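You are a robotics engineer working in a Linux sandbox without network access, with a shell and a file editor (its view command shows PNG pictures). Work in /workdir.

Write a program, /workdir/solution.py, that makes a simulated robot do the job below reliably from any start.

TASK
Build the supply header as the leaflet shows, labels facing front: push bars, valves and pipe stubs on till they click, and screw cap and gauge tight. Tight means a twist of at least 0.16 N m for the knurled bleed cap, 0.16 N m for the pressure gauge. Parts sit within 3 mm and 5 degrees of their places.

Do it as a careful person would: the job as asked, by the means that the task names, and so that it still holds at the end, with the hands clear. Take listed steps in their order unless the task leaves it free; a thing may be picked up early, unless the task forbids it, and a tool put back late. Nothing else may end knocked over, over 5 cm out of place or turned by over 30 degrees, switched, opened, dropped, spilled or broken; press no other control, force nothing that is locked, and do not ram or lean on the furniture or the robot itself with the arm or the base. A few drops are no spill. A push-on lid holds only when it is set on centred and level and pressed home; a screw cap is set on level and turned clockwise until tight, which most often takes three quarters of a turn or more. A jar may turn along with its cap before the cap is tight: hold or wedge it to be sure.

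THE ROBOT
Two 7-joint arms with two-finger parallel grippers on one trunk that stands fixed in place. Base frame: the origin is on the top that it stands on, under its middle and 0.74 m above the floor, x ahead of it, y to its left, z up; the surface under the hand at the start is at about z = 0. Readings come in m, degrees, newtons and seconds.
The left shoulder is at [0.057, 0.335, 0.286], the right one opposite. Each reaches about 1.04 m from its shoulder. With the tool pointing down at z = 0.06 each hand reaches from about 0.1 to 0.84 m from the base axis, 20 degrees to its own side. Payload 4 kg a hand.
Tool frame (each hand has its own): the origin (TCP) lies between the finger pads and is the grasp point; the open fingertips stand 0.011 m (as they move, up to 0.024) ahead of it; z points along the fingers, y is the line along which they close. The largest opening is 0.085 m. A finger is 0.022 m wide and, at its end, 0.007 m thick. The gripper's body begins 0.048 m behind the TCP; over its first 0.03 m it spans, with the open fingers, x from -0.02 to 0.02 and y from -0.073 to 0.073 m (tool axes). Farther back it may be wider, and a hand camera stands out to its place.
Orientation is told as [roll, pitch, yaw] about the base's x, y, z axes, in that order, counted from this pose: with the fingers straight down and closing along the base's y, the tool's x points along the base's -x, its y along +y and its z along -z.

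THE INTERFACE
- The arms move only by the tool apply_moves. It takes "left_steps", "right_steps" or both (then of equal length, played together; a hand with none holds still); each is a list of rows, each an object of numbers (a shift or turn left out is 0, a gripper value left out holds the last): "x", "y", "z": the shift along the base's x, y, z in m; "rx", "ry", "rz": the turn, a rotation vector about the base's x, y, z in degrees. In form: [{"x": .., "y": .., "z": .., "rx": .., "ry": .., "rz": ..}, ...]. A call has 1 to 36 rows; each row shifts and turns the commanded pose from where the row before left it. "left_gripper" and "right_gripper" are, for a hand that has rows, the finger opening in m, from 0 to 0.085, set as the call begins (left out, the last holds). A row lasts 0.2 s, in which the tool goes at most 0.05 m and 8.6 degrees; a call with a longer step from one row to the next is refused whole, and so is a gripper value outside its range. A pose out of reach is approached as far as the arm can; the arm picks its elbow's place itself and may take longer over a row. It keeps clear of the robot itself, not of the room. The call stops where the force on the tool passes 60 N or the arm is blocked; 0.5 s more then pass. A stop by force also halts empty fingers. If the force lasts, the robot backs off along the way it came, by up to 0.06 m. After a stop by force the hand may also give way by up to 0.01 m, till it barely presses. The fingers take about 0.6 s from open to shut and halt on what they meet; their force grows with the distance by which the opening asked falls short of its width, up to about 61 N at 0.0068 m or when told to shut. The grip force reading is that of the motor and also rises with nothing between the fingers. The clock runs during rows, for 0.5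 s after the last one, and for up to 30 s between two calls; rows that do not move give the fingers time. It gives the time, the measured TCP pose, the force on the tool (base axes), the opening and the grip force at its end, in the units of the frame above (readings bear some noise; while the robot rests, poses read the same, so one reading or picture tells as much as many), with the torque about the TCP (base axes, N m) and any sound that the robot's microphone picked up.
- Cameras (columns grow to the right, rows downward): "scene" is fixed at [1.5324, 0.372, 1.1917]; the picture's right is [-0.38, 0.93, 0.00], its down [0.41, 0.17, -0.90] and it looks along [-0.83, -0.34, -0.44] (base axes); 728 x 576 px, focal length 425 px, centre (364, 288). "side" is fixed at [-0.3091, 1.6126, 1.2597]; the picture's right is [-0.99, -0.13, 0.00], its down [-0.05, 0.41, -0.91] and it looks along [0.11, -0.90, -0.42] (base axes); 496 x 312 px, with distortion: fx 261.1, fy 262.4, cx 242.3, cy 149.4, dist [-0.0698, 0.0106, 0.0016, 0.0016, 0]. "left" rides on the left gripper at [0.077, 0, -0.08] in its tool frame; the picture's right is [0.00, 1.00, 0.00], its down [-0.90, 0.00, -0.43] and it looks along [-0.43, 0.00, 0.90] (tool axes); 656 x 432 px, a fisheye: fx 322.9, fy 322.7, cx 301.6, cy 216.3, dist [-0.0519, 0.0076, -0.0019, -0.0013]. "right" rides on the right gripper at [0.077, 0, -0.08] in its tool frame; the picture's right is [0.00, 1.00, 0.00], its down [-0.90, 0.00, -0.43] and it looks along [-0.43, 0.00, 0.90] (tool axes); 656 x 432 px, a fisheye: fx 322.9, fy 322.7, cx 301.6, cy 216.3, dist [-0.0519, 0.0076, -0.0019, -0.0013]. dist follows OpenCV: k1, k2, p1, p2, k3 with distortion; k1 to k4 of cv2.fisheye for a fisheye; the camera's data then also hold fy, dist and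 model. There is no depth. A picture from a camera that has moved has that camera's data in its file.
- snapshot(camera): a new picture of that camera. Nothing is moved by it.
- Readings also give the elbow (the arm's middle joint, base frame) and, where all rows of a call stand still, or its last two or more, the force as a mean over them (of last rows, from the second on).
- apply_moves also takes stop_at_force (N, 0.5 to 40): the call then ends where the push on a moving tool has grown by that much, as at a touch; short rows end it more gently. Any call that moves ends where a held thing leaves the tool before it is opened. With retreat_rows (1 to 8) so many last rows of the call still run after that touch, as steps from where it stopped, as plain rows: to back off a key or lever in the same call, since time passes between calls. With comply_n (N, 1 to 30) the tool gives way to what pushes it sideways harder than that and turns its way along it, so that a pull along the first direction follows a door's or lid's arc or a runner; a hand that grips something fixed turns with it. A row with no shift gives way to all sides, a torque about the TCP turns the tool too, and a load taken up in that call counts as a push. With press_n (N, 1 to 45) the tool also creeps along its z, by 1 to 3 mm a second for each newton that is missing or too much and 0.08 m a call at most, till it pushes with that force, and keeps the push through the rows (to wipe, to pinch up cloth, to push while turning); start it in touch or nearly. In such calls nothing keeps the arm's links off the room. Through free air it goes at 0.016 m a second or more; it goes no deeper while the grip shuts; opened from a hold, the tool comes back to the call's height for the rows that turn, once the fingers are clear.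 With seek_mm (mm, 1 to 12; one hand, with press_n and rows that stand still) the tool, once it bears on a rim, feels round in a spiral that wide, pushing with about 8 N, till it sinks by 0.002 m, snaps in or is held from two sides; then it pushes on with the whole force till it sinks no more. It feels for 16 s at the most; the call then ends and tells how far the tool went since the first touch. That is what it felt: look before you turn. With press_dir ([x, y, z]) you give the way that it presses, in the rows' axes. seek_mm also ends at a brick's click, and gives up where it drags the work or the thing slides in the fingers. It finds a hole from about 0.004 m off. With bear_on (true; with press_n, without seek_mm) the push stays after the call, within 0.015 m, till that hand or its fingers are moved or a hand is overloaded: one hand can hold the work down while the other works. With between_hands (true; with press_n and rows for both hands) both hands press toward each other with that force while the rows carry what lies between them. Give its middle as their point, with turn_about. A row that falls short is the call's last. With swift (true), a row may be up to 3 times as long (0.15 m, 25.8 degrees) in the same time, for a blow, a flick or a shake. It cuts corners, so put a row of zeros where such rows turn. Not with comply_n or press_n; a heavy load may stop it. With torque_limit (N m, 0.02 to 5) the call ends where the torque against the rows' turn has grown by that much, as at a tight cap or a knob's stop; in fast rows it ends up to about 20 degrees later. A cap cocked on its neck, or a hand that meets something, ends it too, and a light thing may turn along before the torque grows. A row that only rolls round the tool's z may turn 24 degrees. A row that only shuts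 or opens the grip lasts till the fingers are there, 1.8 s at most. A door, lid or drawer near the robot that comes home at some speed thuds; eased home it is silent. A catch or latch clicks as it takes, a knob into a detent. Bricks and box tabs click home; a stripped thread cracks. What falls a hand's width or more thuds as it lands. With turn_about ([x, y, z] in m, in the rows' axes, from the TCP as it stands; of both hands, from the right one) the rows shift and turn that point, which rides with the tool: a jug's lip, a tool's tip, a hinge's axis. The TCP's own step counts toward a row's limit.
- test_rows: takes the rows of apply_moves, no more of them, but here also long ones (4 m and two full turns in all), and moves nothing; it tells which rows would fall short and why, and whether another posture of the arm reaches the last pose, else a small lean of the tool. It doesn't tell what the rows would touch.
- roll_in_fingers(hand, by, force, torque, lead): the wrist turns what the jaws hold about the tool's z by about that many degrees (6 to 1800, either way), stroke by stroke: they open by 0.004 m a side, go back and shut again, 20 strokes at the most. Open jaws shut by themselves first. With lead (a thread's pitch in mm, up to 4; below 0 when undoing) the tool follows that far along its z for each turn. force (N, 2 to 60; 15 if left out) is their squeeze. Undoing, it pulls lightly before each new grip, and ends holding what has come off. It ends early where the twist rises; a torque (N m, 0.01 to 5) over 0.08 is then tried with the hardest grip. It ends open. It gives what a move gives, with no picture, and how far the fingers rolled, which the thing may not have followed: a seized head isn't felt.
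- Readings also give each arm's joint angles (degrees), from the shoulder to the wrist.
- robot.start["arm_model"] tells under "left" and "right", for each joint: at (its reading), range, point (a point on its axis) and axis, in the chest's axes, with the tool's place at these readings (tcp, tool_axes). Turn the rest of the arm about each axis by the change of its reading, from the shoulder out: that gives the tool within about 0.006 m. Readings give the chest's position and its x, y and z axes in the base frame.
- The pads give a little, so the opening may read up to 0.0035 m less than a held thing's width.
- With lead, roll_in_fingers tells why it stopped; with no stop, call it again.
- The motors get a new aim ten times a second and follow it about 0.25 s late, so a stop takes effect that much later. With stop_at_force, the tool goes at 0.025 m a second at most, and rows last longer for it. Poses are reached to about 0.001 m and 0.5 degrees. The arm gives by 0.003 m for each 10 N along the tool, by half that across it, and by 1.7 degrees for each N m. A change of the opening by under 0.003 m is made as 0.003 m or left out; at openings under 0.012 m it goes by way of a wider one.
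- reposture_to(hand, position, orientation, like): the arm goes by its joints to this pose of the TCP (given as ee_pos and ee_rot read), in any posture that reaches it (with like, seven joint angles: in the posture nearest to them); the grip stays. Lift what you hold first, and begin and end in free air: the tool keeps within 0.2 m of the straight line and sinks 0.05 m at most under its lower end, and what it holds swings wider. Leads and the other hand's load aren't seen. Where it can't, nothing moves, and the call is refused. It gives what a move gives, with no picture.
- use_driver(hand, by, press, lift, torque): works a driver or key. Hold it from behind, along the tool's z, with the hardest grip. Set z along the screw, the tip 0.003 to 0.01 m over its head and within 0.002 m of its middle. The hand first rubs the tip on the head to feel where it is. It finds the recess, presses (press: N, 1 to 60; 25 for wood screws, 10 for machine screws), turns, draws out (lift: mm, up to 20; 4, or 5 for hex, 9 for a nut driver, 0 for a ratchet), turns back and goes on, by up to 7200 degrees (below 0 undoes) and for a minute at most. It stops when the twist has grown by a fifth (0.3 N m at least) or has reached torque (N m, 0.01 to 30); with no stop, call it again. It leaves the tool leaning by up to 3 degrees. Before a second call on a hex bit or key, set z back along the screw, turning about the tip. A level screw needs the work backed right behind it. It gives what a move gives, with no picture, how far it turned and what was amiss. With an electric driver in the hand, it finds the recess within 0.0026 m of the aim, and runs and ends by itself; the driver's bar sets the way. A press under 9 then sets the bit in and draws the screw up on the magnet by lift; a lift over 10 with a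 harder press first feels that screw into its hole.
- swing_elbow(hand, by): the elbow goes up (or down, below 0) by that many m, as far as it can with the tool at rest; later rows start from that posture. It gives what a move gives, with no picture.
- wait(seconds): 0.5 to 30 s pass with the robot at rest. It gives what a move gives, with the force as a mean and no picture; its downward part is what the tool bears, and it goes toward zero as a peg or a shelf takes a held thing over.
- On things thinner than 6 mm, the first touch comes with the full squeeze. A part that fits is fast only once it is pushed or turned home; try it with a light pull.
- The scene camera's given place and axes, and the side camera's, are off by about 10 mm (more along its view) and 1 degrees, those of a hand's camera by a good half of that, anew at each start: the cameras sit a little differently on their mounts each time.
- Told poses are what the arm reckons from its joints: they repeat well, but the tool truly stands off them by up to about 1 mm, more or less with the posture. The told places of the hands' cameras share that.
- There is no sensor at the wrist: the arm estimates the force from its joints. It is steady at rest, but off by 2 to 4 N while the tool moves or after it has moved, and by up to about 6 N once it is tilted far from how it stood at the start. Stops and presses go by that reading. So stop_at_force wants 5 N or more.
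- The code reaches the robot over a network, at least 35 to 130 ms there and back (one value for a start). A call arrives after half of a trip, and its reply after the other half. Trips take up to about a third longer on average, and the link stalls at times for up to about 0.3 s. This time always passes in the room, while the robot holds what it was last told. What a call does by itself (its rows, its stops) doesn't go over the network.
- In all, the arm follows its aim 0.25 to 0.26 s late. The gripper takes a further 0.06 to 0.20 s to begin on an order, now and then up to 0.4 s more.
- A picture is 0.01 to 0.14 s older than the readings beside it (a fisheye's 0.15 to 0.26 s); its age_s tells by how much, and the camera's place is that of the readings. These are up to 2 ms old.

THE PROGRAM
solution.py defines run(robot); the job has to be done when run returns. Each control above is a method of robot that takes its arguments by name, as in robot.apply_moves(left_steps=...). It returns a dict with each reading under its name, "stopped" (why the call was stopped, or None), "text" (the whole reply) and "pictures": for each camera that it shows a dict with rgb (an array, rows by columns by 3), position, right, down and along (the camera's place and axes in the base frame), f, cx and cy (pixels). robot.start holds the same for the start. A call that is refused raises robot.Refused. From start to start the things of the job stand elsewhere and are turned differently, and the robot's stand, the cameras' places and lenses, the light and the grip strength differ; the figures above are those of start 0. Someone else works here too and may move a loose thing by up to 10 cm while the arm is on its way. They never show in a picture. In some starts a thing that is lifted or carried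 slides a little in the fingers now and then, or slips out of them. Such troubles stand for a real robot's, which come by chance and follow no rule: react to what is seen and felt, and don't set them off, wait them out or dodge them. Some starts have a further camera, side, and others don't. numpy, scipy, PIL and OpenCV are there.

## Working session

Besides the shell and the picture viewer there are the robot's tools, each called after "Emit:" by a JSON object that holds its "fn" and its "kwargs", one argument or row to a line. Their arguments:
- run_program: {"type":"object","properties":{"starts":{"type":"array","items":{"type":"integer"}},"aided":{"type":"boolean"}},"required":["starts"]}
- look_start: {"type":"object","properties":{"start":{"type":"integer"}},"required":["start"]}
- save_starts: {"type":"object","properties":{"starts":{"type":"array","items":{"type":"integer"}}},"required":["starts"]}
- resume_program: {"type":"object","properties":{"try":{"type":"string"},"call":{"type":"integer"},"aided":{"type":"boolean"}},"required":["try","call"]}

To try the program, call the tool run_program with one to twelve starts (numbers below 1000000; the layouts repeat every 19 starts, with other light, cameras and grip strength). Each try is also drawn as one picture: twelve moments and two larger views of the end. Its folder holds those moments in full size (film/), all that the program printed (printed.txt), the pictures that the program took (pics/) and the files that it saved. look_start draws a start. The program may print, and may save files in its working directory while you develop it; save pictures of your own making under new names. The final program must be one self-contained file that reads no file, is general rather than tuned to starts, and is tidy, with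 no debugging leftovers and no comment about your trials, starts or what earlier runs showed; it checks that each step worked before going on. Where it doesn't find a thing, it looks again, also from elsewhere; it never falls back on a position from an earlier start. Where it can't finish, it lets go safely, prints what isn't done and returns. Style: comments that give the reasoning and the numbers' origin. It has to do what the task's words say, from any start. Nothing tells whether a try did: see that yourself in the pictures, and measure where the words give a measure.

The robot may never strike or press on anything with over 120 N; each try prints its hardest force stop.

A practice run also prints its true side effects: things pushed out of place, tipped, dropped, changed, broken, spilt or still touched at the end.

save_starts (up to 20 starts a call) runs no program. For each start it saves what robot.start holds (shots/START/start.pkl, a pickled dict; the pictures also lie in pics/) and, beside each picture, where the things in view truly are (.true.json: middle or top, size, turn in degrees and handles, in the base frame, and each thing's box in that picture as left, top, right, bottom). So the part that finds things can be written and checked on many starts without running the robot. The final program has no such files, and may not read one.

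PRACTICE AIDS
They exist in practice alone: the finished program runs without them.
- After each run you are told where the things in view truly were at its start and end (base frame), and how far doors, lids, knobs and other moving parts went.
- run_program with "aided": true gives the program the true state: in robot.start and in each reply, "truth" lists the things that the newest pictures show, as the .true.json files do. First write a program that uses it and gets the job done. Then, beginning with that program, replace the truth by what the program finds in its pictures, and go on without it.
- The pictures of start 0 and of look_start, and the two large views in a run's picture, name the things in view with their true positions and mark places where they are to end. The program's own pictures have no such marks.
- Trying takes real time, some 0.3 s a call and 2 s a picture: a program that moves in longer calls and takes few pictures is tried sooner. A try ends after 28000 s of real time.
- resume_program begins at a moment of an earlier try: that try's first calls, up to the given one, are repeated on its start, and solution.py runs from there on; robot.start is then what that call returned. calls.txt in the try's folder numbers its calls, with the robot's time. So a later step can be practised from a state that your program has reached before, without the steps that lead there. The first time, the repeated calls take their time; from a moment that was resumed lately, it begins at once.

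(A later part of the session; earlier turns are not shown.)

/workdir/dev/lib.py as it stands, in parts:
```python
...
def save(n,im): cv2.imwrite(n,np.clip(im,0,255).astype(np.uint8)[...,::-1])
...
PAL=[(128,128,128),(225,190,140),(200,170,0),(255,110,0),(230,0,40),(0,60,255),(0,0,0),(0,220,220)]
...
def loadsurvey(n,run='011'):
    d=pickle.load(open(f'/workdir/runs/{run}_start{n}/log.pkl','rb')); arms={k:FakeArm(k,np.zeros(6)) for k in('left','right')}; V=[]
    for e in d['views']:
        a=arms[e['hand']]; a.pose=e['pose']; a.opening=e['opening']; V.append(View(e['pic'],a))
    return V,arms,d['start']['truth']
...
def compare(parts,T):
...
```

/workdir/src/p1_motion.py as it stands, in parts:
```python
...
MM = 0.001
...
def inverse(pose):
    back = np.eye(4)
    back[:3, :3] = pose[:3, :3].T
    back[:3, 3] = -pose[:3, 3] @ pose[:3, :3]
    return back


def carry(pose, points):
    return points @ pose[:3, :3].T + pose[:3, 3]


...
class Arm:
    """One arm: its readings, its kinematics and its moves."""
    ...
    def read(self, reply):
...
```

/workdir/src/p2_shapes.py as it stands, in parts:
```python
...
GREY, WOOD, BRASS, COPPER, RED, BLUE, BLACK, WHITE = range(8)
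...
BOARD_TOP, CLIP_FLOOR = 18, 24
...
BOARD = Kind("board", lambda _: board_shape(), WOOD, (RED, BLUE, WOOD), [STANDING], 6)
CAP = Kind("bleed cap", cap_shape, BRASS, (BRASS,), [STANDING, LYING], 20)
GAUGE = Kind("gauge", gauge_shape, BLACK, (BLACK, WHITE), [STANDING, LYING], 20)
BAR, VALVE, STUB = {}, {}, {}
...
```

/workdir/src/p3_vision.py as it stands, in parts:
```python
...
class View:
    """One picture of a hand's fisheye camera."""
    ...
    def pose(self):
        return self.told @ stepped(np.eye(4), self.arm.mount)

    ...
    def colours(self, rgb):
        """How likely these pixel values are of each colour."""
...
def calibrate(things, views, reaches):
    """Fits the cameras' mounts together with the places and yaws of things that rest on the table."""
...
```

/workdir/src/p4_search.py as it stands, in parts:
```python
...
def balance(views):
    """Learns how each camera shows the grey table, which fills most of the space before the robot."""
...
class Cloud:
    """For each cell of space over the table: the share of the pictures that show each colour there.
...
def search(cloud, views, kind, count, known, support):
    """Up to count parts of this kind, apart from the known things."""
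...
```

Emit:
{"fn": "run_program", "kwargs": {
  "starts": [114,115,116,117,118,119,120,121,122,123,124,125],
  "aided": true
}}

```text
start 114: the program ran to its end; ended at 63 s after 52 calls; force stops 0; side effects: none; picture: runs/013_start114/film.png
truly, at the start (base frame, m): hot header bar middle [0.414, 0.428, 0.025], turned -94.0 degrees; cold header bar middle [0.425, 0.166, 0.025], turned -81.0 degrees; knurled bleed cap middle [0.349, 0.123, 0.009], turned -80.0 degrees; pressure gauge middle [0.307, -0.03, 0.018], turned 30.0 degrees; red valve middle [0.345, 0.481, 0.027], turned -78.0 degrees; red valve middle [0.352, 0.55, 0.027], turned -85.0 degrees; red valve middle [0.328, 0.61, 0.027], turned -88.0 degrees; red pipe stub middle [0.146, 0.166, 0.041], turned -53.0 degrees; red pipe stub middle [0.176, 0.125, 0.041], turned -53.0 degrees; red pipe stub middle [0.206, 0.085, 0.041], turned -53.0 degrees; blue valve middle [0.141, 0.509, 0.027], turned -106.0 degrees; blue valve middle [0.232, 0.488, 0.027], turned -83.0 degrees; blue valve middle [0.13, 0.562, 0.012], turned -79.0 degrees; blue pipe stub middle [0.106, 0.136, 0.041], turned -53.0 degrees; blue pipe stub middle [0.136, 0.096, 0.041], turned -53.0 degrees; blue pipe stub middle [0.166, 0.055, 0.041], turned -53.0 degrees
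truly, at the end (base frame, m): hot header bar middle [0.414, 0.428, 0.025], turned -94.0 degrees; cold header bar middle [0.425, 0.166, 0.025], turned -81.0 degrees; knurled bleed cap middle [0.349, 0.123, 0.009], turned -80.0 degrees; pressure gauge middle [0.307, -0.03, 0.018], turned 30.0 degrees; red valve middle [0.345, 0.481, 0.027], turned -78.0 degrees; red valve middle [0.352, 0.55, 0.027], turned -85.0 degrees; red valve middle [0.328, 0.61, 0.027], turned -88.0 degrees; red pipe stub middle [0.146, 0.166, 0.041], turned -53.0 degrees; red pipe stub middle [0.176, 0.125, 0.041], turned -53.0 degrees; red pipe stub middle [0.206, 0.085, 0.041], turned -53.0 degrees; blue valve middle [0.141, 0.509, 0.027], turned -106.0 degrees; blue valve middle [0.232, 0.488, 0.027], turned -83.0 degrees; blue valve middle [0.13, 0.562, 0.012], turned -79.0 degrees; blue pipe stub middle [0.106, 0.136, 0.041], turned -53.0 degrees; blue pipe stub middle [0.136, 0.096, 0.041], turned -53.0 degrees; blue pipe stub middle [0.166, 0.055, 0.041], turned -53.0 degrees

start 115: the program ran to its end; ended at 63 s after 52 calls; force stops 0; side effects: none; picture: runs/013_start115/film.png
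truly, at the start (base frame, m): hot header bar middle [0.394, 0.566, 0.025], turned -91.0 degrees; cold header bar middle [0.427, 0.226, 0.025], turned -95.0 degrees; knurled bleed cap middle [0.296, 0.188, 0.009], turned -113.0 degrees; pressure gauge middle [0.274, 0.118, 0.018], turned -94.0 degrees; red valve middle [0.174, 0.608, 0.027], turned -95.0 degrees; red valve middle [0.319, 0.665, 0.027], turned -111.0 degrees; red valve middle [0.323, 0.616, 0.027], turned -96.0 degrees; red pipe stub middle [0.195, 0.204, 0.041], turned -115.0 degrees; red pipe stub middle [0.173, 0.159, 0.041], turned -115.0 degrees; red pipe stub middle [0.152, 0.114, 0.041], turned -115.0 degrees; blue valve middle [0.14, 0.496, 0.027], turned -64.0 degrees; blue valve middle [0.228, 0.599, 0.027], turned -77.0 degrees; blue valve middle [0.117, 0.586, 0.027], turned -124.0 degrees; blue pipe stub middle [0.15, 0.226, 0.041], turned -115.0 degrees; blue pipe stub middle [0.128, 0.181, 0.041], turned -115.0 degrees; blue pipe stub middle [0.107, 0.136, 0.041], turned -115.0 degrees
truly, at the end (base frame, m): hot header bar middle [0.394, 0.566, 0.025], turned -91.0 degrees; cold header bar middle [0.427, 0.226, 0.025], turned -95.0 degrees; knurled bleed cap middle [0.296, 0.188, 0.009], turned -113.0 degrees; pressure gauge middle [0.274, 0.118, 0.018], turned -94.0 degrees; red valve middle [0.174, 0.608, 0.027], turned -95.0 degrees; red valve middle [0.319, 0.665, 0.027], turned -111.0 degrees; red valve middle [0.323, 0.616, 0.027], turned -96.0 degrees; red pipe stub middle [0.195, 0.204, 0.041], turned -115.0 degrees; red pipe stub middle [0.173, 0.159, 0.041], turned -115.0 degrees; red pipe stub middle [0.152, 0.114, 0.041], turned -115.0 degrees; blue valve middle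 [0.14, 0.496, 0.027], turned -64.0 degrees; blue valve middle [0.228, 0.599, 0.027], turned -77.0 degrees; blue valve middle [0.117, 0.586, 0.027], turned -124.0 degrees; blue pipe stub middle [0.15, 0.226, 0.041], turned -115.0 degrees; blue pipe stub middle [0.128, 0.181, 0.041], turned -115.0 degrees; blue pipe stub middle [0.107, 0.136, 0.041], turned -115.0 degrees

start 116: the program ran to its end; ended at 60 s after 52 calls; force stops 0; side effects: none; picture: runs/013_start116/film.png
truly, at the start (base frame, m): hot header bar middle [0.419, 0.54, 0.013], turned 89.0 degrees; cold header bar middle [0.412, 0.26, 0.025], turned -97.0 degrees; knurled bleed cap middle [0.316, 0.12, 0.009], turned -94.0 degrees; pressure gauge middle [0.407, 0.092, 0.018], turned -142.0 degrees; red valve middle [0.353, 0.585, 0.027], turned -89.0 degrees; red valve middle [0.313, 0.637, 0.027], turned -75.0 degrees; red valve middle [0.391, 0.694, 0.027], turned -78.0 degrees; red pipe stub middle [0.222, 0.21, 0.041], turned -100.0 degrees; red pipe stub middle [0.213, 0.161, 0.041], turned -100.0 degrees; red pipe stub middle [0.205, 0.112, 0.041], turned -100.0 degrees; blue valve middle [0.116, 0.578, 0.027], turned -112.0 degrees; blue valve middle [0.241, 0.627, 0.027], turned -69.0 degrees; blue valve middle [0.122, 0.681, 0.027], turned -79.0 degrees; blue pipe stub middle [0.173, 0.219, 0.041], turned -100.0 degrees; blue pipe stub middle [0.164, 0.17, 0.041], turned -100.0 degrees; blue pipe stub middle [0.156, 0.12, 0.041], turned -100.0 degrees
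truly, at the end (base frame, m): hot header bar middle [0.419, 0.54, 0.013], turned 89.0 degrees; cold header bar middle [0.412, 0.26, 0.025], turned -97.0 degrees; knurled bleed cap middle [0.316, 0.12, 0.009], turned -94.0 degrees; pressure gauge middle [0.407, 0.092, 0.018], turned -142.0 degrees; red valve middle [0.353, 0.585, 0.027], turned -89.0 degrees; red valve middle [0.313, 0.637, 0.027], turned -75.0 degrees; red valve middle [0.391, 0.694, 0.027], turned -78.0 degrees; red pipe stub middle [0.222, 0.21, 0.041], turned -100.0 degrees; red pipe stub middle [0.213, 0.161, 0.041], turned -100.0 degrees; red pipe stub middle [0.205, 0.112, 0.041], turned -100.0 degrees; blue valve middle [0.116, 0.578, 0.027], turned -112.0 degrees; blue valve middle [0.241, 0.627, 0.027], turned -69.0 degrees; blue valve middle [0.122, 0.681, 0.027], turned -79.0 degrees; blue pipe stub middle [0.173, 0.219, 0.041], turned -100.0 degrees; blue pipe stub middle [0.164, 0.17, 0.041], turned -100.0 degrees; blue pipe stub middle [0.156, 0.12, 0.041], turned -100.0 degrees

start 117: the program ran to its end; ended at 60 s after 52 calls; force stops 0; side effects: none; picture: runs/013_start117/film.png
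truly, at the start (base frame, m): hot header bar middle [0.437, 0.448, 0.025], turned -100.0 degrees; cold header bar middle [0.442, 0.152, 0.025], turned -82.0 degrees; knurled bleed cap middle [0.338, 0.087, 0.009], turned -29.0 degrees; pressure gauge middle [0.327, -0.028, 0.018], turned -85.0 degrees; red valve middle [0.332, 0.506, 0.027], turned -63.0 degrees; red valve middle [0.321, 0.564, 0.027], turned -94.0 degrees; red valve middle [0.305, 0.614, 0.027], turned -94.0 degrees; red pipe stub middle [0.225, 0.059, 0.041], turned -116.0 degrees; red pipe stub middle [0.203, 0.014, 0.041], turned -116.0 degrees; red pipe stub middle [0.181, -0.031, 0.041], turned -116.0 degrees; blue valve middle [0.122, 0.479, 0.027], turned -84.0 degrees; blue valve middle [0.213, 0.532, 0.012], turned -167.0 degrees; blue valve middle [0.166, 0.61, 0.027], turned -102.0 degrees; blue pipe stub middle [0.18, 0.08, 0.041], turned -116.0 degrees; blue pipe stub middle [0.158, 0.035, 0.041], turned -116.0 degrees; blue pipe stub middle [0.136, -0.01, 0.041], turned -116.0 degrees
truly, at the end (base frame, m): hot header bar middle [0.437, 0.448, 0.025], turned -100.0 degrees; cold header bar middle [0.442, 0.152, 0.025], turned -82.0 degrees; knurled bleed cap middle [0.338, 0.087, 0.009], turned -29.0 degrees; pressure gauge middle [0.327, -0.028, 0.018], turned -85.0 degrees; red valve middle [0.332, 0.506, 0.027], turned -63.0 degrees; red valve middle [0.321, 0.564, 0.027], turned -94.0 degrees; red valve middle [0.305, 0.614, 0.027], turned -94.0 degrees; red pipe stub middle [0.225, 0.059, 0.041], turned -116.0 degrees; red pipe stub middle [0.203, 0.014, 0.041], turned -116.0 degrees; red pipe stub middle [0.181, -0.031, 0.041], turned -116.0 degrees; blue valve middle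 [0.122, 0.479, 0.027], turned -84.0 degrees; blue valve middle [0.213, 0.532, 0.012], turned -167.0 degrees; blue valve middle [0.166, 0.61, 0.027], turned -102.0 degrees; blue pipe stub middle [0.18, 0.08, 0.041], turned -116.0 degrees; blue pipe stub middle [0.158, 0.035, 0.041], turned -116.0 degrees; blue pipe stub middle [0.136, -0.01, 0.041], turned -116.0 degrees

start 118: the program ran to its end; ended at 65 s after 52 calls; force stops 0; side effects: none; picture: runs/013_start118/film.png
truly, at the start (base frame, m): hot header bar middle [0.42, 0.465, 0.025], turned -103.0 degrees; cold header bar middle [0.429, 0.164, 0.025], turned -101.0 degrees; knurled bleed cap middle [0.288, 0.12, 0.009], turned -102.0 degrees; pressure gauge middle [0.319, -0.006, 0.018], turned -127.0 degrees; red valve middle [0.346, 0.477, 0.027], turned -104.0 degrees; red valve middle [0.295, 0.529, 0.027], turned -102.0 degrees; red valve middle [0.293, 0.601, 0.027], turned -82.0 degrees; red pipe stub middle [0.135, 0.18, 0.041], turned -80.0 degrees; red pipe stub middle [0.143, 0.131, 0.041], turned -80.0 degrees; red pipe stub middle [0.152, 0.081, 0.041], turned -80.0 degrees; blue valve middle [0.239, 0.49, 0.027], turned -95.0 degrees; blue valve middle [0.182, 0.535, 0.027], turned -96.0 degrees; blue valve middle [0.176, 0.616, 0.027], turned -94.0 degrees; blue pipe stub middle [0.086, 0.171, 0.041], turned -80.0 degrees; blue pipe stub middle [0.094, 0.122, 0.041], turned -80.0 degrees; blue pipe stub middle [0.103, 0.073, 0.041], turned -80.0 degrees
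truly, at the end (base frame, m): hot header bar middle [0.42, 0.465, 0.025], turned -103.0 degrees; cold header bar middle [0.429, 0.164, 0.025], turned -101.0 degrees; knurled bleed cap middle [0.288, 0.12, 0.009], turned -102.0 degrees; pressure gauge middle [0.319, -0.006, 0.018], turned -127.0 degrees; red valve middle [0.346, 0.477, 0.027], turned -104.0 degrees; red valve middle [0.295, 0.529, 0.027], turned -102.0 degrees; red valve middle [0.293, 0.601, 0.027], turned -82.0 degrees; red pipe stub middle [0.135, 0.18, 0.041], turned -80.0 degrees; red pipe stub middle [0.143, 0.131, 0.041], turned -80.0 degrees; red pipe stub middle [0.152, 0.081, 0.041], turned -80.0 degrees; blue valve middle [0.239, 0.49, 0.027], turned -95.0 degrees; blue valve middle [0.182, 0.535, 0.027], turned -96.0 degrees; blue valve middle [0.176, 0.616, 0.027], turned -94.0 degrees; blue pipe stub middle [0.086, 0.171, 0.041], turned -80.0 degrees; blue pipe stub middle [0.094, 0.122, 0.041], turned -80.0 degrees; blue pipe stub middle [0.103, 0.073, 0.041], turned -80.0 degrees

start 119: the program ran to its end; ended at 60 s after 52 calls; force stops 0; side effects: none; picture: runs/013_start119/film.png
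truly, at the start (base frame, m): hot header bar middle [0.395, 0.535, 0.025], turned -78.0 degrees; cold header bar middle [0.413, 0.216, 0.025], turned -89.0 degrees; knurled bleed cap middle [0.331, 0.191, 0.009], turned -96.0 degrees; pressure gauge middle [0.337, 0.117, 0.018], turned -113.0 degrees; red valve middle [0.319, 0.611, 0.027], turned -92.0 degrees; red valve middle [0.304, 0.669, 0.027], turned -84.0 degrees; red valve middle [0.371, 0.697, 0.027], turned -114.0 degrees; red pipe stub middle [0.243, 0.206, 0.041], turned -84.0 degrees; red pipe stub middle [0.248, 0.156, 0.041], turned -84.0 degrees; red pipe stub middle [0.253, 0.106, 0.041], turned -84.0 degrees; blue valve middle [0.126, 0.51, 0.027], turned -99.0 degrees; blue valve middle [0.214, 0.604, 0.027], turned -71.0 degrees; blue valve middle [0.143, 0.663, 0.027], turned -77.0 degrees; blue pipe stub middle [0.193, 0.201, 0.041], turned -84.0 degrees; blue pipe stub middle [0.199, 0.151, 0.041], turned -84.0 degrees; blue pipe stub middle [0.204, 0.101, 0.041], turned -84.0 degrees
truly, at the end (base frame, m): hot header bar middle [0.395, 0.535, 0.025], turned -78.0 degrees; cold header bar middle [0.413, 0.216, 0.025], turned -89.0 degrees; knurled bleed cap middle [0.331, 0.191, 0.009], turned -96.0 degrees; pressure gauge middle [0.337, 0.117, 0.018], turned -113.0 degrees; red valve middle [0.319, 0.611, 0.027], turned -92.0 degrees; red valve middle [0.304, 0.669, 0.027], turned -84.0 degrees; red valve middle [0.371, 0.697, 0.027], turned -114.0 degrees; red pipe stub middle [0.243, 0.206, 0.041], turned -84.0 degrees; red pipe stub middle [0.248, 0.156, 0.041], turned -84.0 degrees; red pipe stub middle [0.253, 0.106, 0.041], turned -84.0 degrees; blue valve middle [0.126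, 0.51, 0.027], turned -99.0 degrees; blue valve middle [0.214, 0.604, 0.027], turned -71.0 degrees; blue valve middle [0.143, 0.663, 0.027], turned -77.0 degrees; blue pipe stub middle [0.193, 0.201, 0.041], turned -84.0 degrees; blue pipe stub middle [0.199, 0.151, 0.041], turned -84.0 degrees; blue pipe stub middle [0.204, 0.101, 0.041], turned -84.0 degrees

start 120: the program ran to its end; ended at 70 s after 52 calls; force stops 0; side effects: none; picture: runs/013_start120/film.png
truly, at the start (base frame, m): hot header bar middle [0.416, 0.269, 0.013], turned -76.0 degrees; cold header bar middle [0.449, -0.065, 0.025], turned -91.0 degrees; knurled bleed cap middle [0.26, -0.1, 0.009], turned -116.0 degrees; pressure gauge middle [0.245, -0.194, 0.018], turned -118.0 degrees; red valve middle [0.316, 0.308, 0.027], turned -90.0 degrees; red valve middle [0.321, 0.352, 0.027], turned -92.0 degrees; red valve middle [0.285, 0.413, 0.027], turned -101.0 degrees; red pipe stub middle [0.165, -0.095, 0.041], turned -109.0 degrees; red pipe stub middle [0.148, -0.143, 0.041], turned -109.0 degrees; red pipe stub middle [0.132, -0.19, 0.041], turned -109.0 degrees; blue valve middle [0.213, 0.299, 0.027], turned -98.0 degrees; blue valve middle [0.177, 0.382, 0.027], turned -89.0 degrees; blue valve middle [0.231, 0.415, 0.027], turned -90.0 degrees; blue pipe stub middle [0.118, -0.079, 0.041], turned -109.0 degrees; blue pipe stub middle [0.101, -0.126, 0.041], turned -109.0 degrees; blue pipe stub middle [0.085, -0.173, 0.041], turned -109.0 degrees
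truly, at the end (base frame, m): hot header bar middle [0.416, 0.269, 0.013], turned -76.0 degrees; cold header bar middle [0.449, -0.065, 0.025], turned -91.0 degrees; knurled bleed cap middle [0.26, -0.1, 0.009], turned -116.0 degrees; pressure gauge middle [0.245, -0.194, 0.018], turned -118.0 degrees; red valve middle [0.316, 0.308, 0.027], turned -90.0 degrees; red valve middle [0.321, 0.352, 0.027], turned -92.0 degrees; red valve middle [0.285, 0.413, 0.027], turned -101.0 degrees; red pipe stub middle [0.165, -0.095, 0.041], turned -109.0 degrees; red pipe stub middle [0.148, -0.143, 0.041], turned -109.0 degrees; red pipe stub middle [0.132, -0.19, 0.041], turned -109.0 degrees; blue valve middle [0.213, 0.299, 0.027], turned -98.0 degrees; blue valve middle [0.177, 0.382, 0.027], turned -89.0 degrees; blue valve middle [0.231, 0.415, 0.027], turned -90.0 degrees; blue pipe stub middle [0.118, -0.079, 0.041], turned -109.0 degrees; blue pipe stub middle [0.101, -0.126, 0.041], turned -109.0 degrees; blue pipe stub middle [0.085, -0.173, 0.041], turned -109.0 degrees

start 121: the program ran to its end; ended at 63 s after 52 calls; force stops 0; side effects: none; picture: runs/013_start121/film.png
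truly, at the start (base frame, m): hot header bar middle [0.408, 0.437, 0.025], turned -84.0 degrees; cold header bar middle [0.44, 0.134, 0.025], turned -101.0 degrees; knurled bleed cap middle [0.302, 0.123, 0.009], turned -90.0 degrees; pressure gauge middle [0.352, 0.016, 0.018], turned 130.0 degrees; red valve middle [0.325, 0.501, 0.027], turned -103.0 degrees; red valve middle [0.304, 0.554, 0.027], turned -96.0 degrees; red valve middle [0.39, 0.589, 0.027], turned -95.0 degrees; red pipe stub middle [0.243, 0.102, 0.041], turned -89.0 degrees; red pipe stub middle [0.244, 0.052, 0.041], turned -89.0 degrees; red pipe stub middle [0.245, 0.002, 0.041], turned -89.0 degrees; blue valve middle [0.127, 0.467, 0.012], turned 19.0 degrees; blue valve middle [0.244, 0.534, 0.027], turned -98.0 degrees; blue valve middle [0.13, 0.589, 0.012], turned -168.0 degrees; blue pipe stub middle [0.193, 0.101, 0.041], turned -89.0 degrees; blue pipe stub middle [0.194, 0.051, 0.041], turned -89.0 degrees; blue pipe stub middle [0.195, 0.001, 0.041], turned -89.0 degrees
truly, at the end (base frame, m): hot header bar middle [0.408, 0.437, 0.025], turned -84.0 degrees; cold header bar middle [0.44, 0.134, 0.025], turned -101.0 degrees; knurled bleed cap middle [0.302, 0.123, 0.009], turned -90.0 degrees; pressure gauge middle [0.352, 0.016, 0.018], turned 130.0 degrees; red valve middle [0.325, 0.501, 0.027], turned -103.0 degrees; red valve middle [0.304, 0.554, 0.027], turned -96.0 degrees; red valve middle [0.39, 0.589, 0.027], turned -95.0 degrees; red pipe stub middle [0.243, 0.102, 0.041], turned -89.0 degrees; red pipe stub middle [0.244, 0.052, 0.041], turned -89.0 degrees; red pipe stub middle [0.245, 0.002, 0.041], turned -89.0 degrees; blue valve middle [0.127, 0.467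, 0.012], turned 19.0 degrees; blue valve middle [0.244, 0.534, 0.027], turned -98.0 degrees; blue valve middle [0.13, 0.589, 0.012], turned -168.0 degrees; blue pipe stub middle [0.193, 0.101, 0.041], turned -89.0 degrees; blue pipe stub middle [0.194, 0.051, 0.041], turned -89.0 degrees; blue pipe stub middle [0.195, 0.001, 0.041], turned -89.0 degrees

start 122: the program ran to its end; ended at 77 s after 53 calls; force stops 0; side effects: none; picture: runs/013_start122/film.png
truly, at the start (base frame, m): hot header bar middle [0.435, 0.235, 0.025], turned -79.0 degrees; cold header bar middle [0.444, -0.048, 0.025], turned -85.0 degrees; knurled bleed cap middle [0.371, -0.146, 0.009], turned -88.0 degrees; pressure gauge middle [0.295, -0.226, 0.018], turned -61.0 degrees; red valve middle [0.316, 0.308, 0.027], turned -99.0 degrees; red valve middle [0.335, 0.36, 0.027], turned -97.0 degrees; red valve middle [0.359, 0.423, 0.012], turned -71.0 degrees; red pipe stub middle [0.163, -0.108, 0.041], turned -89.0 degrees; red pipe stub middle [0.164, -0.158, 0.041], turned -89.0 degrees; red pipe stub middle [0.165, -0.208, 0.041], turned -89.0 degrees; blue valve middle [0.13, 0.261, 0.027], turned -87.0 degrees; blue valve middle [0.246, 0.354, 0.027], turned -105.0 degrees; blue valve middle [0.249, 0.408, 0.027], turned -92.0 degrees; blue pipe stub middle [0.113, -0.108, 0.041], turned -89.0 degrees; blue pipe stub middle [0.114, -0.158, 0.041], turned -89.0 degrees; blue pipe stub middle [0.115, -0.208, 0.041], turned -89.0 degrees
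truly, at the end (base frame, m): hot header bar middle [0.435, 0.235, 0.025], turned -79.0 degrees; cold header bar middle [0.444, -0.048, 0.025], turned -85.0 degrees; knurled bleed cap middle [0.371, -0.146, 0.009], turned -88.0 degrees; pressure gauge middle [0.295, -0.226, 0.018], turned -61.0 degrees; red valve middle [0.316, 0.308, 0.027], turned -99.0 degrees; red valve middle [0.335, 0.36, 0.027], turned -97.0 degrees; red valve middle [0.359, 0.423, 0.012], turned -71.0 degrees; red pipe stub middle [0.163, -0.108, 0.041], turned -89.0 degrees; red pipe stub middle [0.164, -0.158, 0.041], turned -89.0 degrees; red pipe stub middle [0.165, -0.208, 0.041], turned -89.0 degrees; blue valve middle [0.13, 0.261, 0.027], turned -87.0 degrees; blue valve middle [0.246, 0.354, 0.027], turned -105.0 degrees; blue valve middle [0.249, 0.408, 0.027], turned -92.0 degrees; blue pipe stub middle [0.113, -0.108, 0.041], turned -89.0 degrees; blue pipe stub middle [0.114, -0.158, 0.041], turned -89.0 degrees; blue pipe stub middle [0.115, -0.208, 0.041], turned -89.0 degrees

start 123: the program ran to its end; ended at 59 s after 52 calls; force stops 0; side effects: none; picture: runs/013_start123/film.png
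truly, at the start (base frame, m): hot header bar middle [0.404, 0.52, 0.025], turned -66.0 degrees; cold header bar middle [0.417, 0.2, 0.025], turned -90.0 degrees; knurled bleed cap middle [0.338, 0.198, 0.009], turned -102.0 degrees; pressure gauge middle [0.361, 0.103, 0.018], turned -89.0 degrees; red valve middle [0.301, 0.584, 0.027], turned -96.0 degrees; red valve middle [0.393, 0.665, 0.027], turned -88.0 degrees; red valve middle [0.297, 0.702, 0.027], turned -69.0 degrees; red pipe stub middle [0.253, 0.186, 0.041], turned -94.0 degrees; red pipe stub middle [0.25, 0.136, 0.041], turned -94.0 degrees; red pipe stub middle [0.246, 0.086, 0.041], turned -94.0 degrees; blue valve middle [0.128, 0.502, 0.012], turned 32.0 degrees; blue valve middle [0.19, 0.63, 0.027], turned -88.0 degrees; blue valve middle [0.116, 0.627, 0.027], turned -123.0 degrees; blue pipe stub middle [0.203, 0.19, 0.041], turned -94.0 degrees; blue pipe stub middle [0.2, 0.14, 0.041], turned -94.0 degrees; blue pipe stub middle [0.196, 0.09, 0.041], turned -94.0 degrees
truly, at the end (base frame, m): hot header bar middle [0.404, 0.52, 0.025], turned -66.0 degrees; cold header bar middle [0.417, 0.2, 0.025], turned -90.0 degrees; knurled bleed cap middle [0.338, 0.198, 0.009], turned -102.0 degrees; pressure gauge middle [0.361, 0.103, 0.018], turned -89.0 degrees; red valve middle [0.301, 0.584, 0.027], turned -96.0 degrees; red valve middle [0.393, 0.665, 0.027], turned -88.0 degrees; red valve middle [0.297, 0.702, 0.027], turned -69.0 degrees; red pipe stub middle [0.253, 0.186, 0.041], turned -94.0 degrees; red pipe stub middle [0.25, 0.136, 0.041], turned -94.0 degrees; red pipe stub middle [0.246, 0.086, 0.041], turned -94.0 degrees; blue valve middle [0.128, 0.502, 0.012],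 turned 32.0 degrees; blue valve middle [0.19, 0.63, 0.027], turned -88.0 degrees; blue valve middle [0.116, 0.627, 0.027], turned -123.0 degrees; blue pipe stub middle [0.203, 0.19, 0.041], turned -94.0 degrees; blue pipe stub middle [0.2, 0.14, 0.041], turned -94.0 degrees; blue pipe stub middle [0.196, 0.09, 0.041], turned -94.0 degrees

start 124: the program ran to its end; ended at 78 s after 53 calls; force stops 0; side effects: none; picture: runs/013_start124/film.png
truly, at the start (base frame, m): hot header bar middle [0.459, 0.236, 0.025], turned -90.0 degrees; cold header bar middle [0.425, -0.046, 0.013], turned 100.0 degrees; knurled bleed cap middle [0.35, -0.12, 0.009], turned -90.0 degrees; pressure gauge middle [0.42, -0.241, 0.018], turned -78.0 degrees; red valve middle [0.318, 0.302, 0.027], turned -114.0 degrees; red valve middle [0.398, 0.345, 0.027], turned -91.0 degrees; red valve middle [0.341, 0.383, 0.027], turned -111.0 degrees; red pipe stub middle [0.263, -0.108, 0.041], turned -74.0 degrees; red pipe stub middle [0.278, -0.156, 0.041], turned -74.0 degrees; red pipe stub middle [0.292, -0.204, 0.041], turned -74.0 degrees; blue valve middle [0.125, 0.241, 0.027], turned -89.0 degrees; blue valve middle [0.161, 0.307, 0.027], turned -96.0 degrees; blue valve middle [0.203, 0.394, 0.027], turned -58.0 degrees; blue pipe stub middle [0.215, -0.122, 0.041], turned -74.0 degrees; blue pipe stub middle [0.23, -0.17, 0.041], turned -74.0 degrees; blue pipe stub middle [0.244, -0.218, 0.041], turned -74.0 degrees
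truly, at the end (base frame, m): hot header bar middle [0.459, 0.236, 0.025], turned -90.0 degrees; cold header bar middle [0.425, -0.046, 0.013], turned 100.0 degrees; knurled bleed cap middle [0.35, -0.12, 0.009], turned -90.0 degrees; pressure gauge middle [0.42, -0.241, 0.018], turned -78.0 degrees; red valve middle [0.318, 0.302, 0.027], turned -114.0 degrees; red valve middle [0.398, 0.345, 0.027], turned -91.0 degrees; red valve middle [0.341, 0.383, 0.027], turned -111.0 degrees; red pipe stub middle [0.263, -0.108, 0.041], turned -74.0 degrees; red pipe stub middle [0.278, -0.156, 0.041], turned -74.0 degrees; red pipe stub middle [0.292, -0.204, 0.041], turned -74.0 degrees; blue valve middle [0.125, 0.241, 0.027], turned -89.0 degrees; blue valve middle [0.161, 0.307, 0.027], turned -96.0 degrees; blue valve middle [0.203, 0.394, 0.027], turned -58.0 degrees; blue pipe stub middle [0.215, -0.122, 0.041], turned -74.0 degrees; blue pipe stub middle [0.23, -0.17, 0.041], turned -74.0 degrees; blue pipe stub middle [0.244, -0.218, 0.041], turned -74.0 degrees

start 125: the program crashed; ended at 0 s after 0 calls; force stops 0; side effects: none; picture: runs/013_start125/film.png
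truly, at the start (base frame, m): hot header bar middle [0.4, 0.266, 0.013], turned -95.0 degrees; cold header bar middle [0.414, -0.062, 0.025], turned -97.0 degrees; knurled bleed cap middle [0.334, -0.159, 0.009], turned 177.0 degrees; pressure gauge middle [0.386, -0.236, 0.018], turned -93.0 degrees; red valve middle [0.285, 0.287, 0.027], turned -70.0 degrees; red valve middle [0.318, 0.36, 0.027], turned -86.0 degrees; red valve middle [0.298, 0.407, 0.027], turned -81.0 degrees; red pipe stub middle [0.153, -0.114, 0.041], turned -58.0 degrees; red pipe stub middle [0.179, -0.157, 0.041], turned -58.0 degrees; red pipe stub middle [0.206, -0.199, 0.041], turned -58.0 degrees; blue valve middle [0.129, 0.184, 0.027], turned -69.0 degrees; blue valve middle [0.14, 0.25, 0.027], turned -77.0 degrees; blue valve middle [0.179, 0.38, 0.027], turned -101.0 degrees; blue pipe stub middle [0.11, -0.141, 0.041], turned -58.0 degrees; blue pipe stub middle [0.137, -0.183, 0.041], turned -58.0 degrees; blue pipe stub middle [0.163, -0.226, 0.041], turned -58.0 degrees
truly, at the end (base frame, m): hot header bar middle [0.4, 0.266, 0.013], turned -95.0 degrees; cold header bar middle [0.414, -0.062, 0.025], turned -97.0 degrees; knurled bleed cap middle [0.334, -0.159, 0.009], turned 177.0 degrees; pressure gauge middle [0.386, -0.236, 0.018], turned -93.0 degrees; red valve middle [0.285, 0.287, 0.027], turned -70.0 degrees; red valve middle [0.318, 0.36, 0.027], turned -86.0 degrees; red valve middle [0.298, 0.407, 0.027], turned -81.0 degrees; red pipe stub middle [0.153, -0.114, 0.041], turned -58.0 degrees; red pipe stub middle [0.179, -0.157, 0.041], turned -58.0 degrees; red pipe stub middle [0.206, -0.199, 0.041], turned -58.0 degrees; blue valve middle [0.129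, 0.184, 0.027], turned -69.0 degrees; blue valve middle [0.14, 0.25, 0.027], turned -77.0 degrees; blue valve middle [0.179, 0.38, 0.027], turned -101.0 degrees; blue pipe stub middle [0.11, -0.141, 0.041], turned -58.0 degrees; blue pipe stub middle [0.137, -0.183, 0.041], turned -58.0 degrees; blue pipe stub middle [0.163, -0.226, 0.041], turned -58.0 degrees
Traceback (most recent call last):
  File "solution.py", line 958, in run
    try: _run(SPY)
         ~~~~^^^^^
  File "solution.py", line 952, in run
    V=B.tour(b.middle[1],LOOKOUTS); P(len(V))
             ^^^^^^^^
AttributeError: 'NoneType' object has no attribute 'middle'
```

```bash
cd /workdir && tail -qn1 runs/013_start1*/log.txt | tr '\n' ' '; grep -h -v "board\|real\| 12$" runs/013_start1*/log.txt; head -c 1500 runs/013_start114/trace.txt; ls runs/013_start114/pics | tr '\n' ' '; cat >> dev/lib.py <<'E'
def loadrec(folder):
    rec=pickle.load(open(folder+'/rec.pkl','rb'))
    class Rb: start=rec[0]['start']
    arms={k:Arm(Rb,k) for k in('right','left')}; V=[]
    files=sorted(f for f in glob.glob(folder+'/pics/*.png') if '/000_' not in f); es=[e for e in rec[1:] if 'pic' in e]
    for e,f in zip(es,files):
        a=arms[e['hand']]; a.read(e['reply']); assert e['hand'] in f
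        v=View(dict(e['pic'],rgb=cv2.imread(f)[...,::-1]),a); v.n=e['n']; v.truth=e['truth']; V.append(v)
    return V,arms,rec[0]['truth'],rec
E
cat > /tmp/t8.py <<'E'
exec(open('/workdir/dev/lib.py').read())
import os
for f in sys.argv[1:]:
    L=[]
    def P(*a): L.append(a)
    V,arms,T,rec=loadrec(f) if '013' in f or int(f[5:8])>13 else (*loadsurvey(int(f[-3:])),0); t0=time.time()
    balance(V)
    board=search(Cloud(V,(0.05,-0.5,0),(0.55,0.9,0.05),0.006),V,BOARD,1,[],lambda s:0)[0]
    calibrate([board],V,(12,8,4,2,2)); y=board.pose[1,3]
    c=Cloud(V,(0.03,y-.5,0),(0.55,y+.5,0.09),0.003)
    def support(s): return BOARD_TOP*MM*(np.abs(carry(inverse(board.pose),s)[:,:2])<(.08,.145)).all(1)
    known=[board]
    for k,m in ((BAR[RED],1),(BAR[BLUE],1),(VALVE[RED],3),(VALVE[BLUE],3),(GAUGE,1),(STUB[RED],3),(STUB[BLUE],3),(CAP,1)):
        known+=search(c,V,k,m,known,support)
    m0=[a.mount.copy() for a in arms.values()]; calibrate(known,V,(3,2))
    r=compare(known,T); bad=[x for x in r if isinstance(x,str) or x[1]>1.5 or abs(x[2])>3 or abs(x[3])>3]
    acc=[(a[0],*a[2][a[1]]) for a in L]; low={}
    for n,x,y in acc: n=n.split()[-1]; low.setdefault(n,[]).append((x,y))
    print(f[-3:],(board.pose[:2,3]*1e3).round(1),'t',round(time.time()-t0),'dm',[np.abs((a.mount-m)[:3]*1e3).max().round(1).item() for a,m in zip(arms.values(),m0)],[x if isinstance(x,str) else tuple(map(str,x)) for x in bad],{n:(len(v),np.min(v,0).tolist()) for n,v in low.items()},flush=True)
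    pickle.dump(dict(parts=[(p.kind.name,p.pose) for p in known],mount={k:a.mount for k,a in arms.items()},grey={k:a.grey for k,a in arms.items()}),open(f+'/found.pkl','wb'))
E
export OMP_NUM_THREADS=1 OPENBLAS_NUM_THREADS=1; (python3 /tmp/t8.py runs/013_start11[4-9] > /tmp/o1 2>&1 &  python3 /tmp/t8.py runs/013_start12[0-4] runs/011_start101 > /tmp/o2 2>&1; wait); cat /tmp/o1 /tmp/o2
```

```text
  62.7 real 208   63.0 real 200   60.0 real 186   59.7 real 188   65.1 real 213   60.1 real 194   69.4 real 223   62.5 real 195   76.5 real 229   59.1 real 186   77.6 real 224    0.0 real 1 1 0.0 test_rows lx10[-268.2, 445.3, 129.4, 0.0, 0.0, -40.1] ->  every row is in reach
2 6.1 apply_moves lx18[-268.2, 445.3, 129.4, 0.0, 0.0, -40.1] -> p[162.4, 906.1, 400.1] r[0.2, -0.1, -39.9] F[-1.5, 0.4, -0.1] T[0.0, -0.3, 0.06] w0.085 left joints allow a turn about the tool's z of: [230.0, -120.0]
3 6.1 test_rows rx4[-50.4, -18.6, -95.4, -0.1, 14.9, -0.1] ->  every row is in reach
4 7.9 apply_moves rx6[-50.4, -18.6, -95.4, -0.1, 14.9, -0.1] right_gripper=0.085 -> p[323.3, 22.2, 222.6] r[0.0, 15.0, 0.0] F[-0.1, -1.0, 0.9] T[0.2, -0.01, 0.06] w0.085 right joints allow a turn about the tool's z of: [360.0, -100.0]
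5 9.0 wait seconds=0.5 ->  
6 9.0 snapshot camera=right ->  
7 9.0 test_rows rx4[-28.5, 152.6, 0.9, 1.0, -9.9, 11.8] ->  every row is in reach
8 11.0 apply_moves rx6[-28.5, 152.6, 0.9, 1.0, -9.9, 11.8] right_gripper=0.085 -> p[295.1, 174.9, 223.4] r[0.0, 4.9, 11.8] F[1.1, 0.8, 0.7] T[-0.27, 0.03, 0.11] w0.085 right joints allow a turn about the tool's z of: [340.0, -80.0]
9 12.1 wait seconds=0.5 ->  
10 12.1 snapshot camera=right ->  
11 12.1 test_rows rx11[14.3, -111.3, 19.5, 6.5, 4.7, -133.5] ->  every row is in reach
12 16.9 apply_moves rx20[14.3, -111.3, 19.5, 6.5, 4.7, -133.5] right_gripper=0.085 -> p[308.7, 63.4, 243.1] r[-0.2, 15.3, -122.0] F[0.6, 1.9, 0.3] T[-0.17, -0.08, 0.15] w0.085 right joints allow a turn about the tool's z of: [220.0, -180.0]
13 18.0 wait seconds=0.5 ->  
14 18.0 snapshot camera=right ->  
15 18.0 test_rows rx4[30.1, -87.8, -5.1, -4.4000_left.json 000_left.png 000_right.json 000_right.png 000_scene.json 000_scene.png 000_side.json 000_side.png 007_right.json 007_right.png 012_right.json 012_right.png 017_right.json 017_right.png 021_right.json 021_right.png 026_right.json 026_right.png 030_right.json 030_right.png 037_left.json 037_left.png 042_left.json 042_left.png 047_left.json 047_left.png 051_left.json 051_left.png 056_left.json 056_left.png 061_left.json 061_left.png 114 [264.5 300.8] t 55 dm [0.4, 0.5] ['gauge MISSING', ('red stub', '79.8', '0', '0'), ('red stub', '38.8', '0', '0'), ('blue stub', '39.5', '0', '0'), ('blue stub', '41.5', '0', '0')] {'board': (1, [0.83, 0.37]), 'bar': (2, [0.7, 0.82]), 'valve': (6, [0.72, 0.82]), 'stub': (8, [0.39, 0.09]), 'cap': (1, [0.89, 0.96])}
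115 [265.  400.1] t 44 dm [0.6, 0.5] ['gauge MISSING', 'blue stub MISSING', 'blue stub MISSING', 'blue stub MISSING'] {'board': (1, [0.8, 0.34]), 'bar': (2, [0.71, 0.72]), 'valve': (6, [0.79, 0.82]), 'gauge': (3, [0.09, 0.12]), 'stub': (8, [0.17, 0.02]), 'cap': (1, [0.8, 0.94])}
116 [265.1 399. ] t 55 dm [0.2, 0.4] ['red bar MISSING', ('bleed cap', '528.6', '0', '90'), 'gauge MISSING', ('red stub', '50.6', '0', '0'), ('red stub', '1.6', '0', '0'), ('red stub', '47.4', '0', '0'), 'blue stub MISSING', 'blue stub MISSING', 'blue stub MISSING'] {'board': (1, [0.75, 0.24]), 'bar': (6, [0.08, 0.06]), 'valve': (6, [0.79, 0.81]), 'stub': (10, [0.16, 0.05]), 'cap': (1, [0.94, 0.52])}
117 [265.1 299.3] t 57 dm [0.3, 0.4] ['gauge MISSING', ('red stub', '1.9', '0', '0'), ('red stub', '43.1', '0', '0'), ('red stub', '1.9', '0', '0'), ('blue stub', '45.9', '0', '0'), ('blue stub', '1.6', '0', '0')] {'board': (1, [0.8, 0.26]), 'bar': (2, [0.7, 0.79]), 'valve': (6, [0.76, 0.81]), 'stub': (9, [0.23, 0.08]), 'cap': (1, [0.79, 0.89])}
118 [265.7 299.7] t 50 dm [0.4, 0.7] ['gauge MISSING', ('red stub', '98.6', '0', '0'), ('red stub', '49.6', '0', '0')] {'board': (1, [0.86, 0.31]), 'bar': (2, [0.72, 0.8]), 'valve': (6, [0.78, 0.83]), 'stub': (5, [0.24, 0.11]), 'cap': (1, [0.87, 0.93])}
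119 [264.9 399.1] t 52 dm [0.3, 0.4] [('gauge', '1.6', '0', '0'), ('red stub', '50.7', '0', '0'), ('red stub', '49.3', '0', '0'), 'blue stub MISSING', 'blue stub MISSING', 'blue stub MISSING'] {'board': (1, [0.82, 0.27]), 'bar': (2, [0.73, 0.79]), 'valve': (6, [0.76, 0.82]), 'gauge': (1, [0.54, 0.75]), 'stub': (9, [0.04, 0.08]), 'cap': (1, [0.78, 0.96])}
120 [265.5 100.3] t 49 dm [0.3, 0.3] [('red stub', '47.5', '0', '0')] {'board': (1, [0.66, 0.26]), 'bar': (2, [0.7, 0.8]), 'valve': (6, [0.78, 0.8]), 'gauge': (1, [0.67, 0.85]), 'stub': (5, [0.55, 0.46]), 'cap': (1, [0.68, 0.93])}
121 [266.1 299.8] t 52 dm [0.3, 0.5] [('red bar', '1.6', '0.2', '0'), 'gauge MISSING', ('red valve', '1.7', '0.1', '0'), 'red stub MISSING', 'red stub MISSING', 'red stub MISSING', 'blue stub MISSING', 'blue stub MISSING', 'blue stub MISSING'] {'board': (1, [0.83, 0.34]), 'bar': (2, [0.71, 0.79]), 'valve': (6, [0.75, 0.79]), 'stub': (10, [0.06, 0.06]), 'cap': (1, [0.8, 0.92])}
122 [265.1 100.1] t 50 dm [0.6, 1.2] [('red stub', '49.5', '0', '0')] {'board': (1, [0.85, 0.28]), 'bar': (2, [0.72, 0.72]), 'valve': (6, [0.71, 0.71]), 'gauge': (1, [0.65, 0.85]), 'stub': (5, [0.57, 0.43]), 'cap': (1, [0.87, 0.97])}
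123 [265.5 400.3] t 53 dm [0.4, 0.9] [('blue bar', '1.8', '-0.4', '0'), 'gauge MISSING', 'red stub MISSING', 'red stub MISSING', 'red stub MISSING', 'blue stub MISSING', 'blue stub MISSING', 'blue stub MISSING'] {'board': (1, [0.76, 0.28]), 'bar': (2, [0.73, 0.78]), 'valve': (6, [0.73, 0.7]), 'stub': (11, [0.06, 0.03]), 'cap': (1, [0.81, 0.94])}
124 [264.7  99.3] t 56 dm [0.2, 0.5] ['blue bar MISSING', ('bleed cap', '178.6', '0', '90')] {'board': (1, [0.85, 0.46]), 'bar': (1, [0.75, 0.83]), 'valve': (6, [0.78, 0.85]), 'gauge': (1, [0.64, 0.89]), 'stub': (8, [0.06, 0.02]), 'cap': (1, [0.8, 0.6])}
101 [264.9 100.1] t 57 dm [0.3, 0.4] ['bleed cap MISSING'] {'board': (1, [0.86, 0.37]), 'bar': (2, [0.73, 0.76]), 'valve': (6, [0.75, 0.81]), 'gauge': (1, [0.68, 0.75]), 'stub': (7, [0.35, 0.18])}
```

```bash
cd /workdir && cat > /tmp/t9.py <<'E'
exec(open('/workdir/dev/lib.py').read())
V,arms,T,rec=loadrec(sys.argv[1]); balance(V); ims=[]
for i in map(int,sys.argv[2:]):
    v=V[i]; c=v.colours(v.image)@np.array(PAL,np.float32); ims.append(cv2.resize(np.vstack([v.image[:330],c[:330]]),None,fx=.78,fy=.78,interpolation=cv2.INTER_AREA))
save('/tmp/a.png',np.vstack([np.hstack(ims[i:i+3]) for i in range(0,len(ims),3)]))
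E
python3 /tmp/t9.py runs/013_start121 0 1 2 3 4 5
```

```text
(no output)
```

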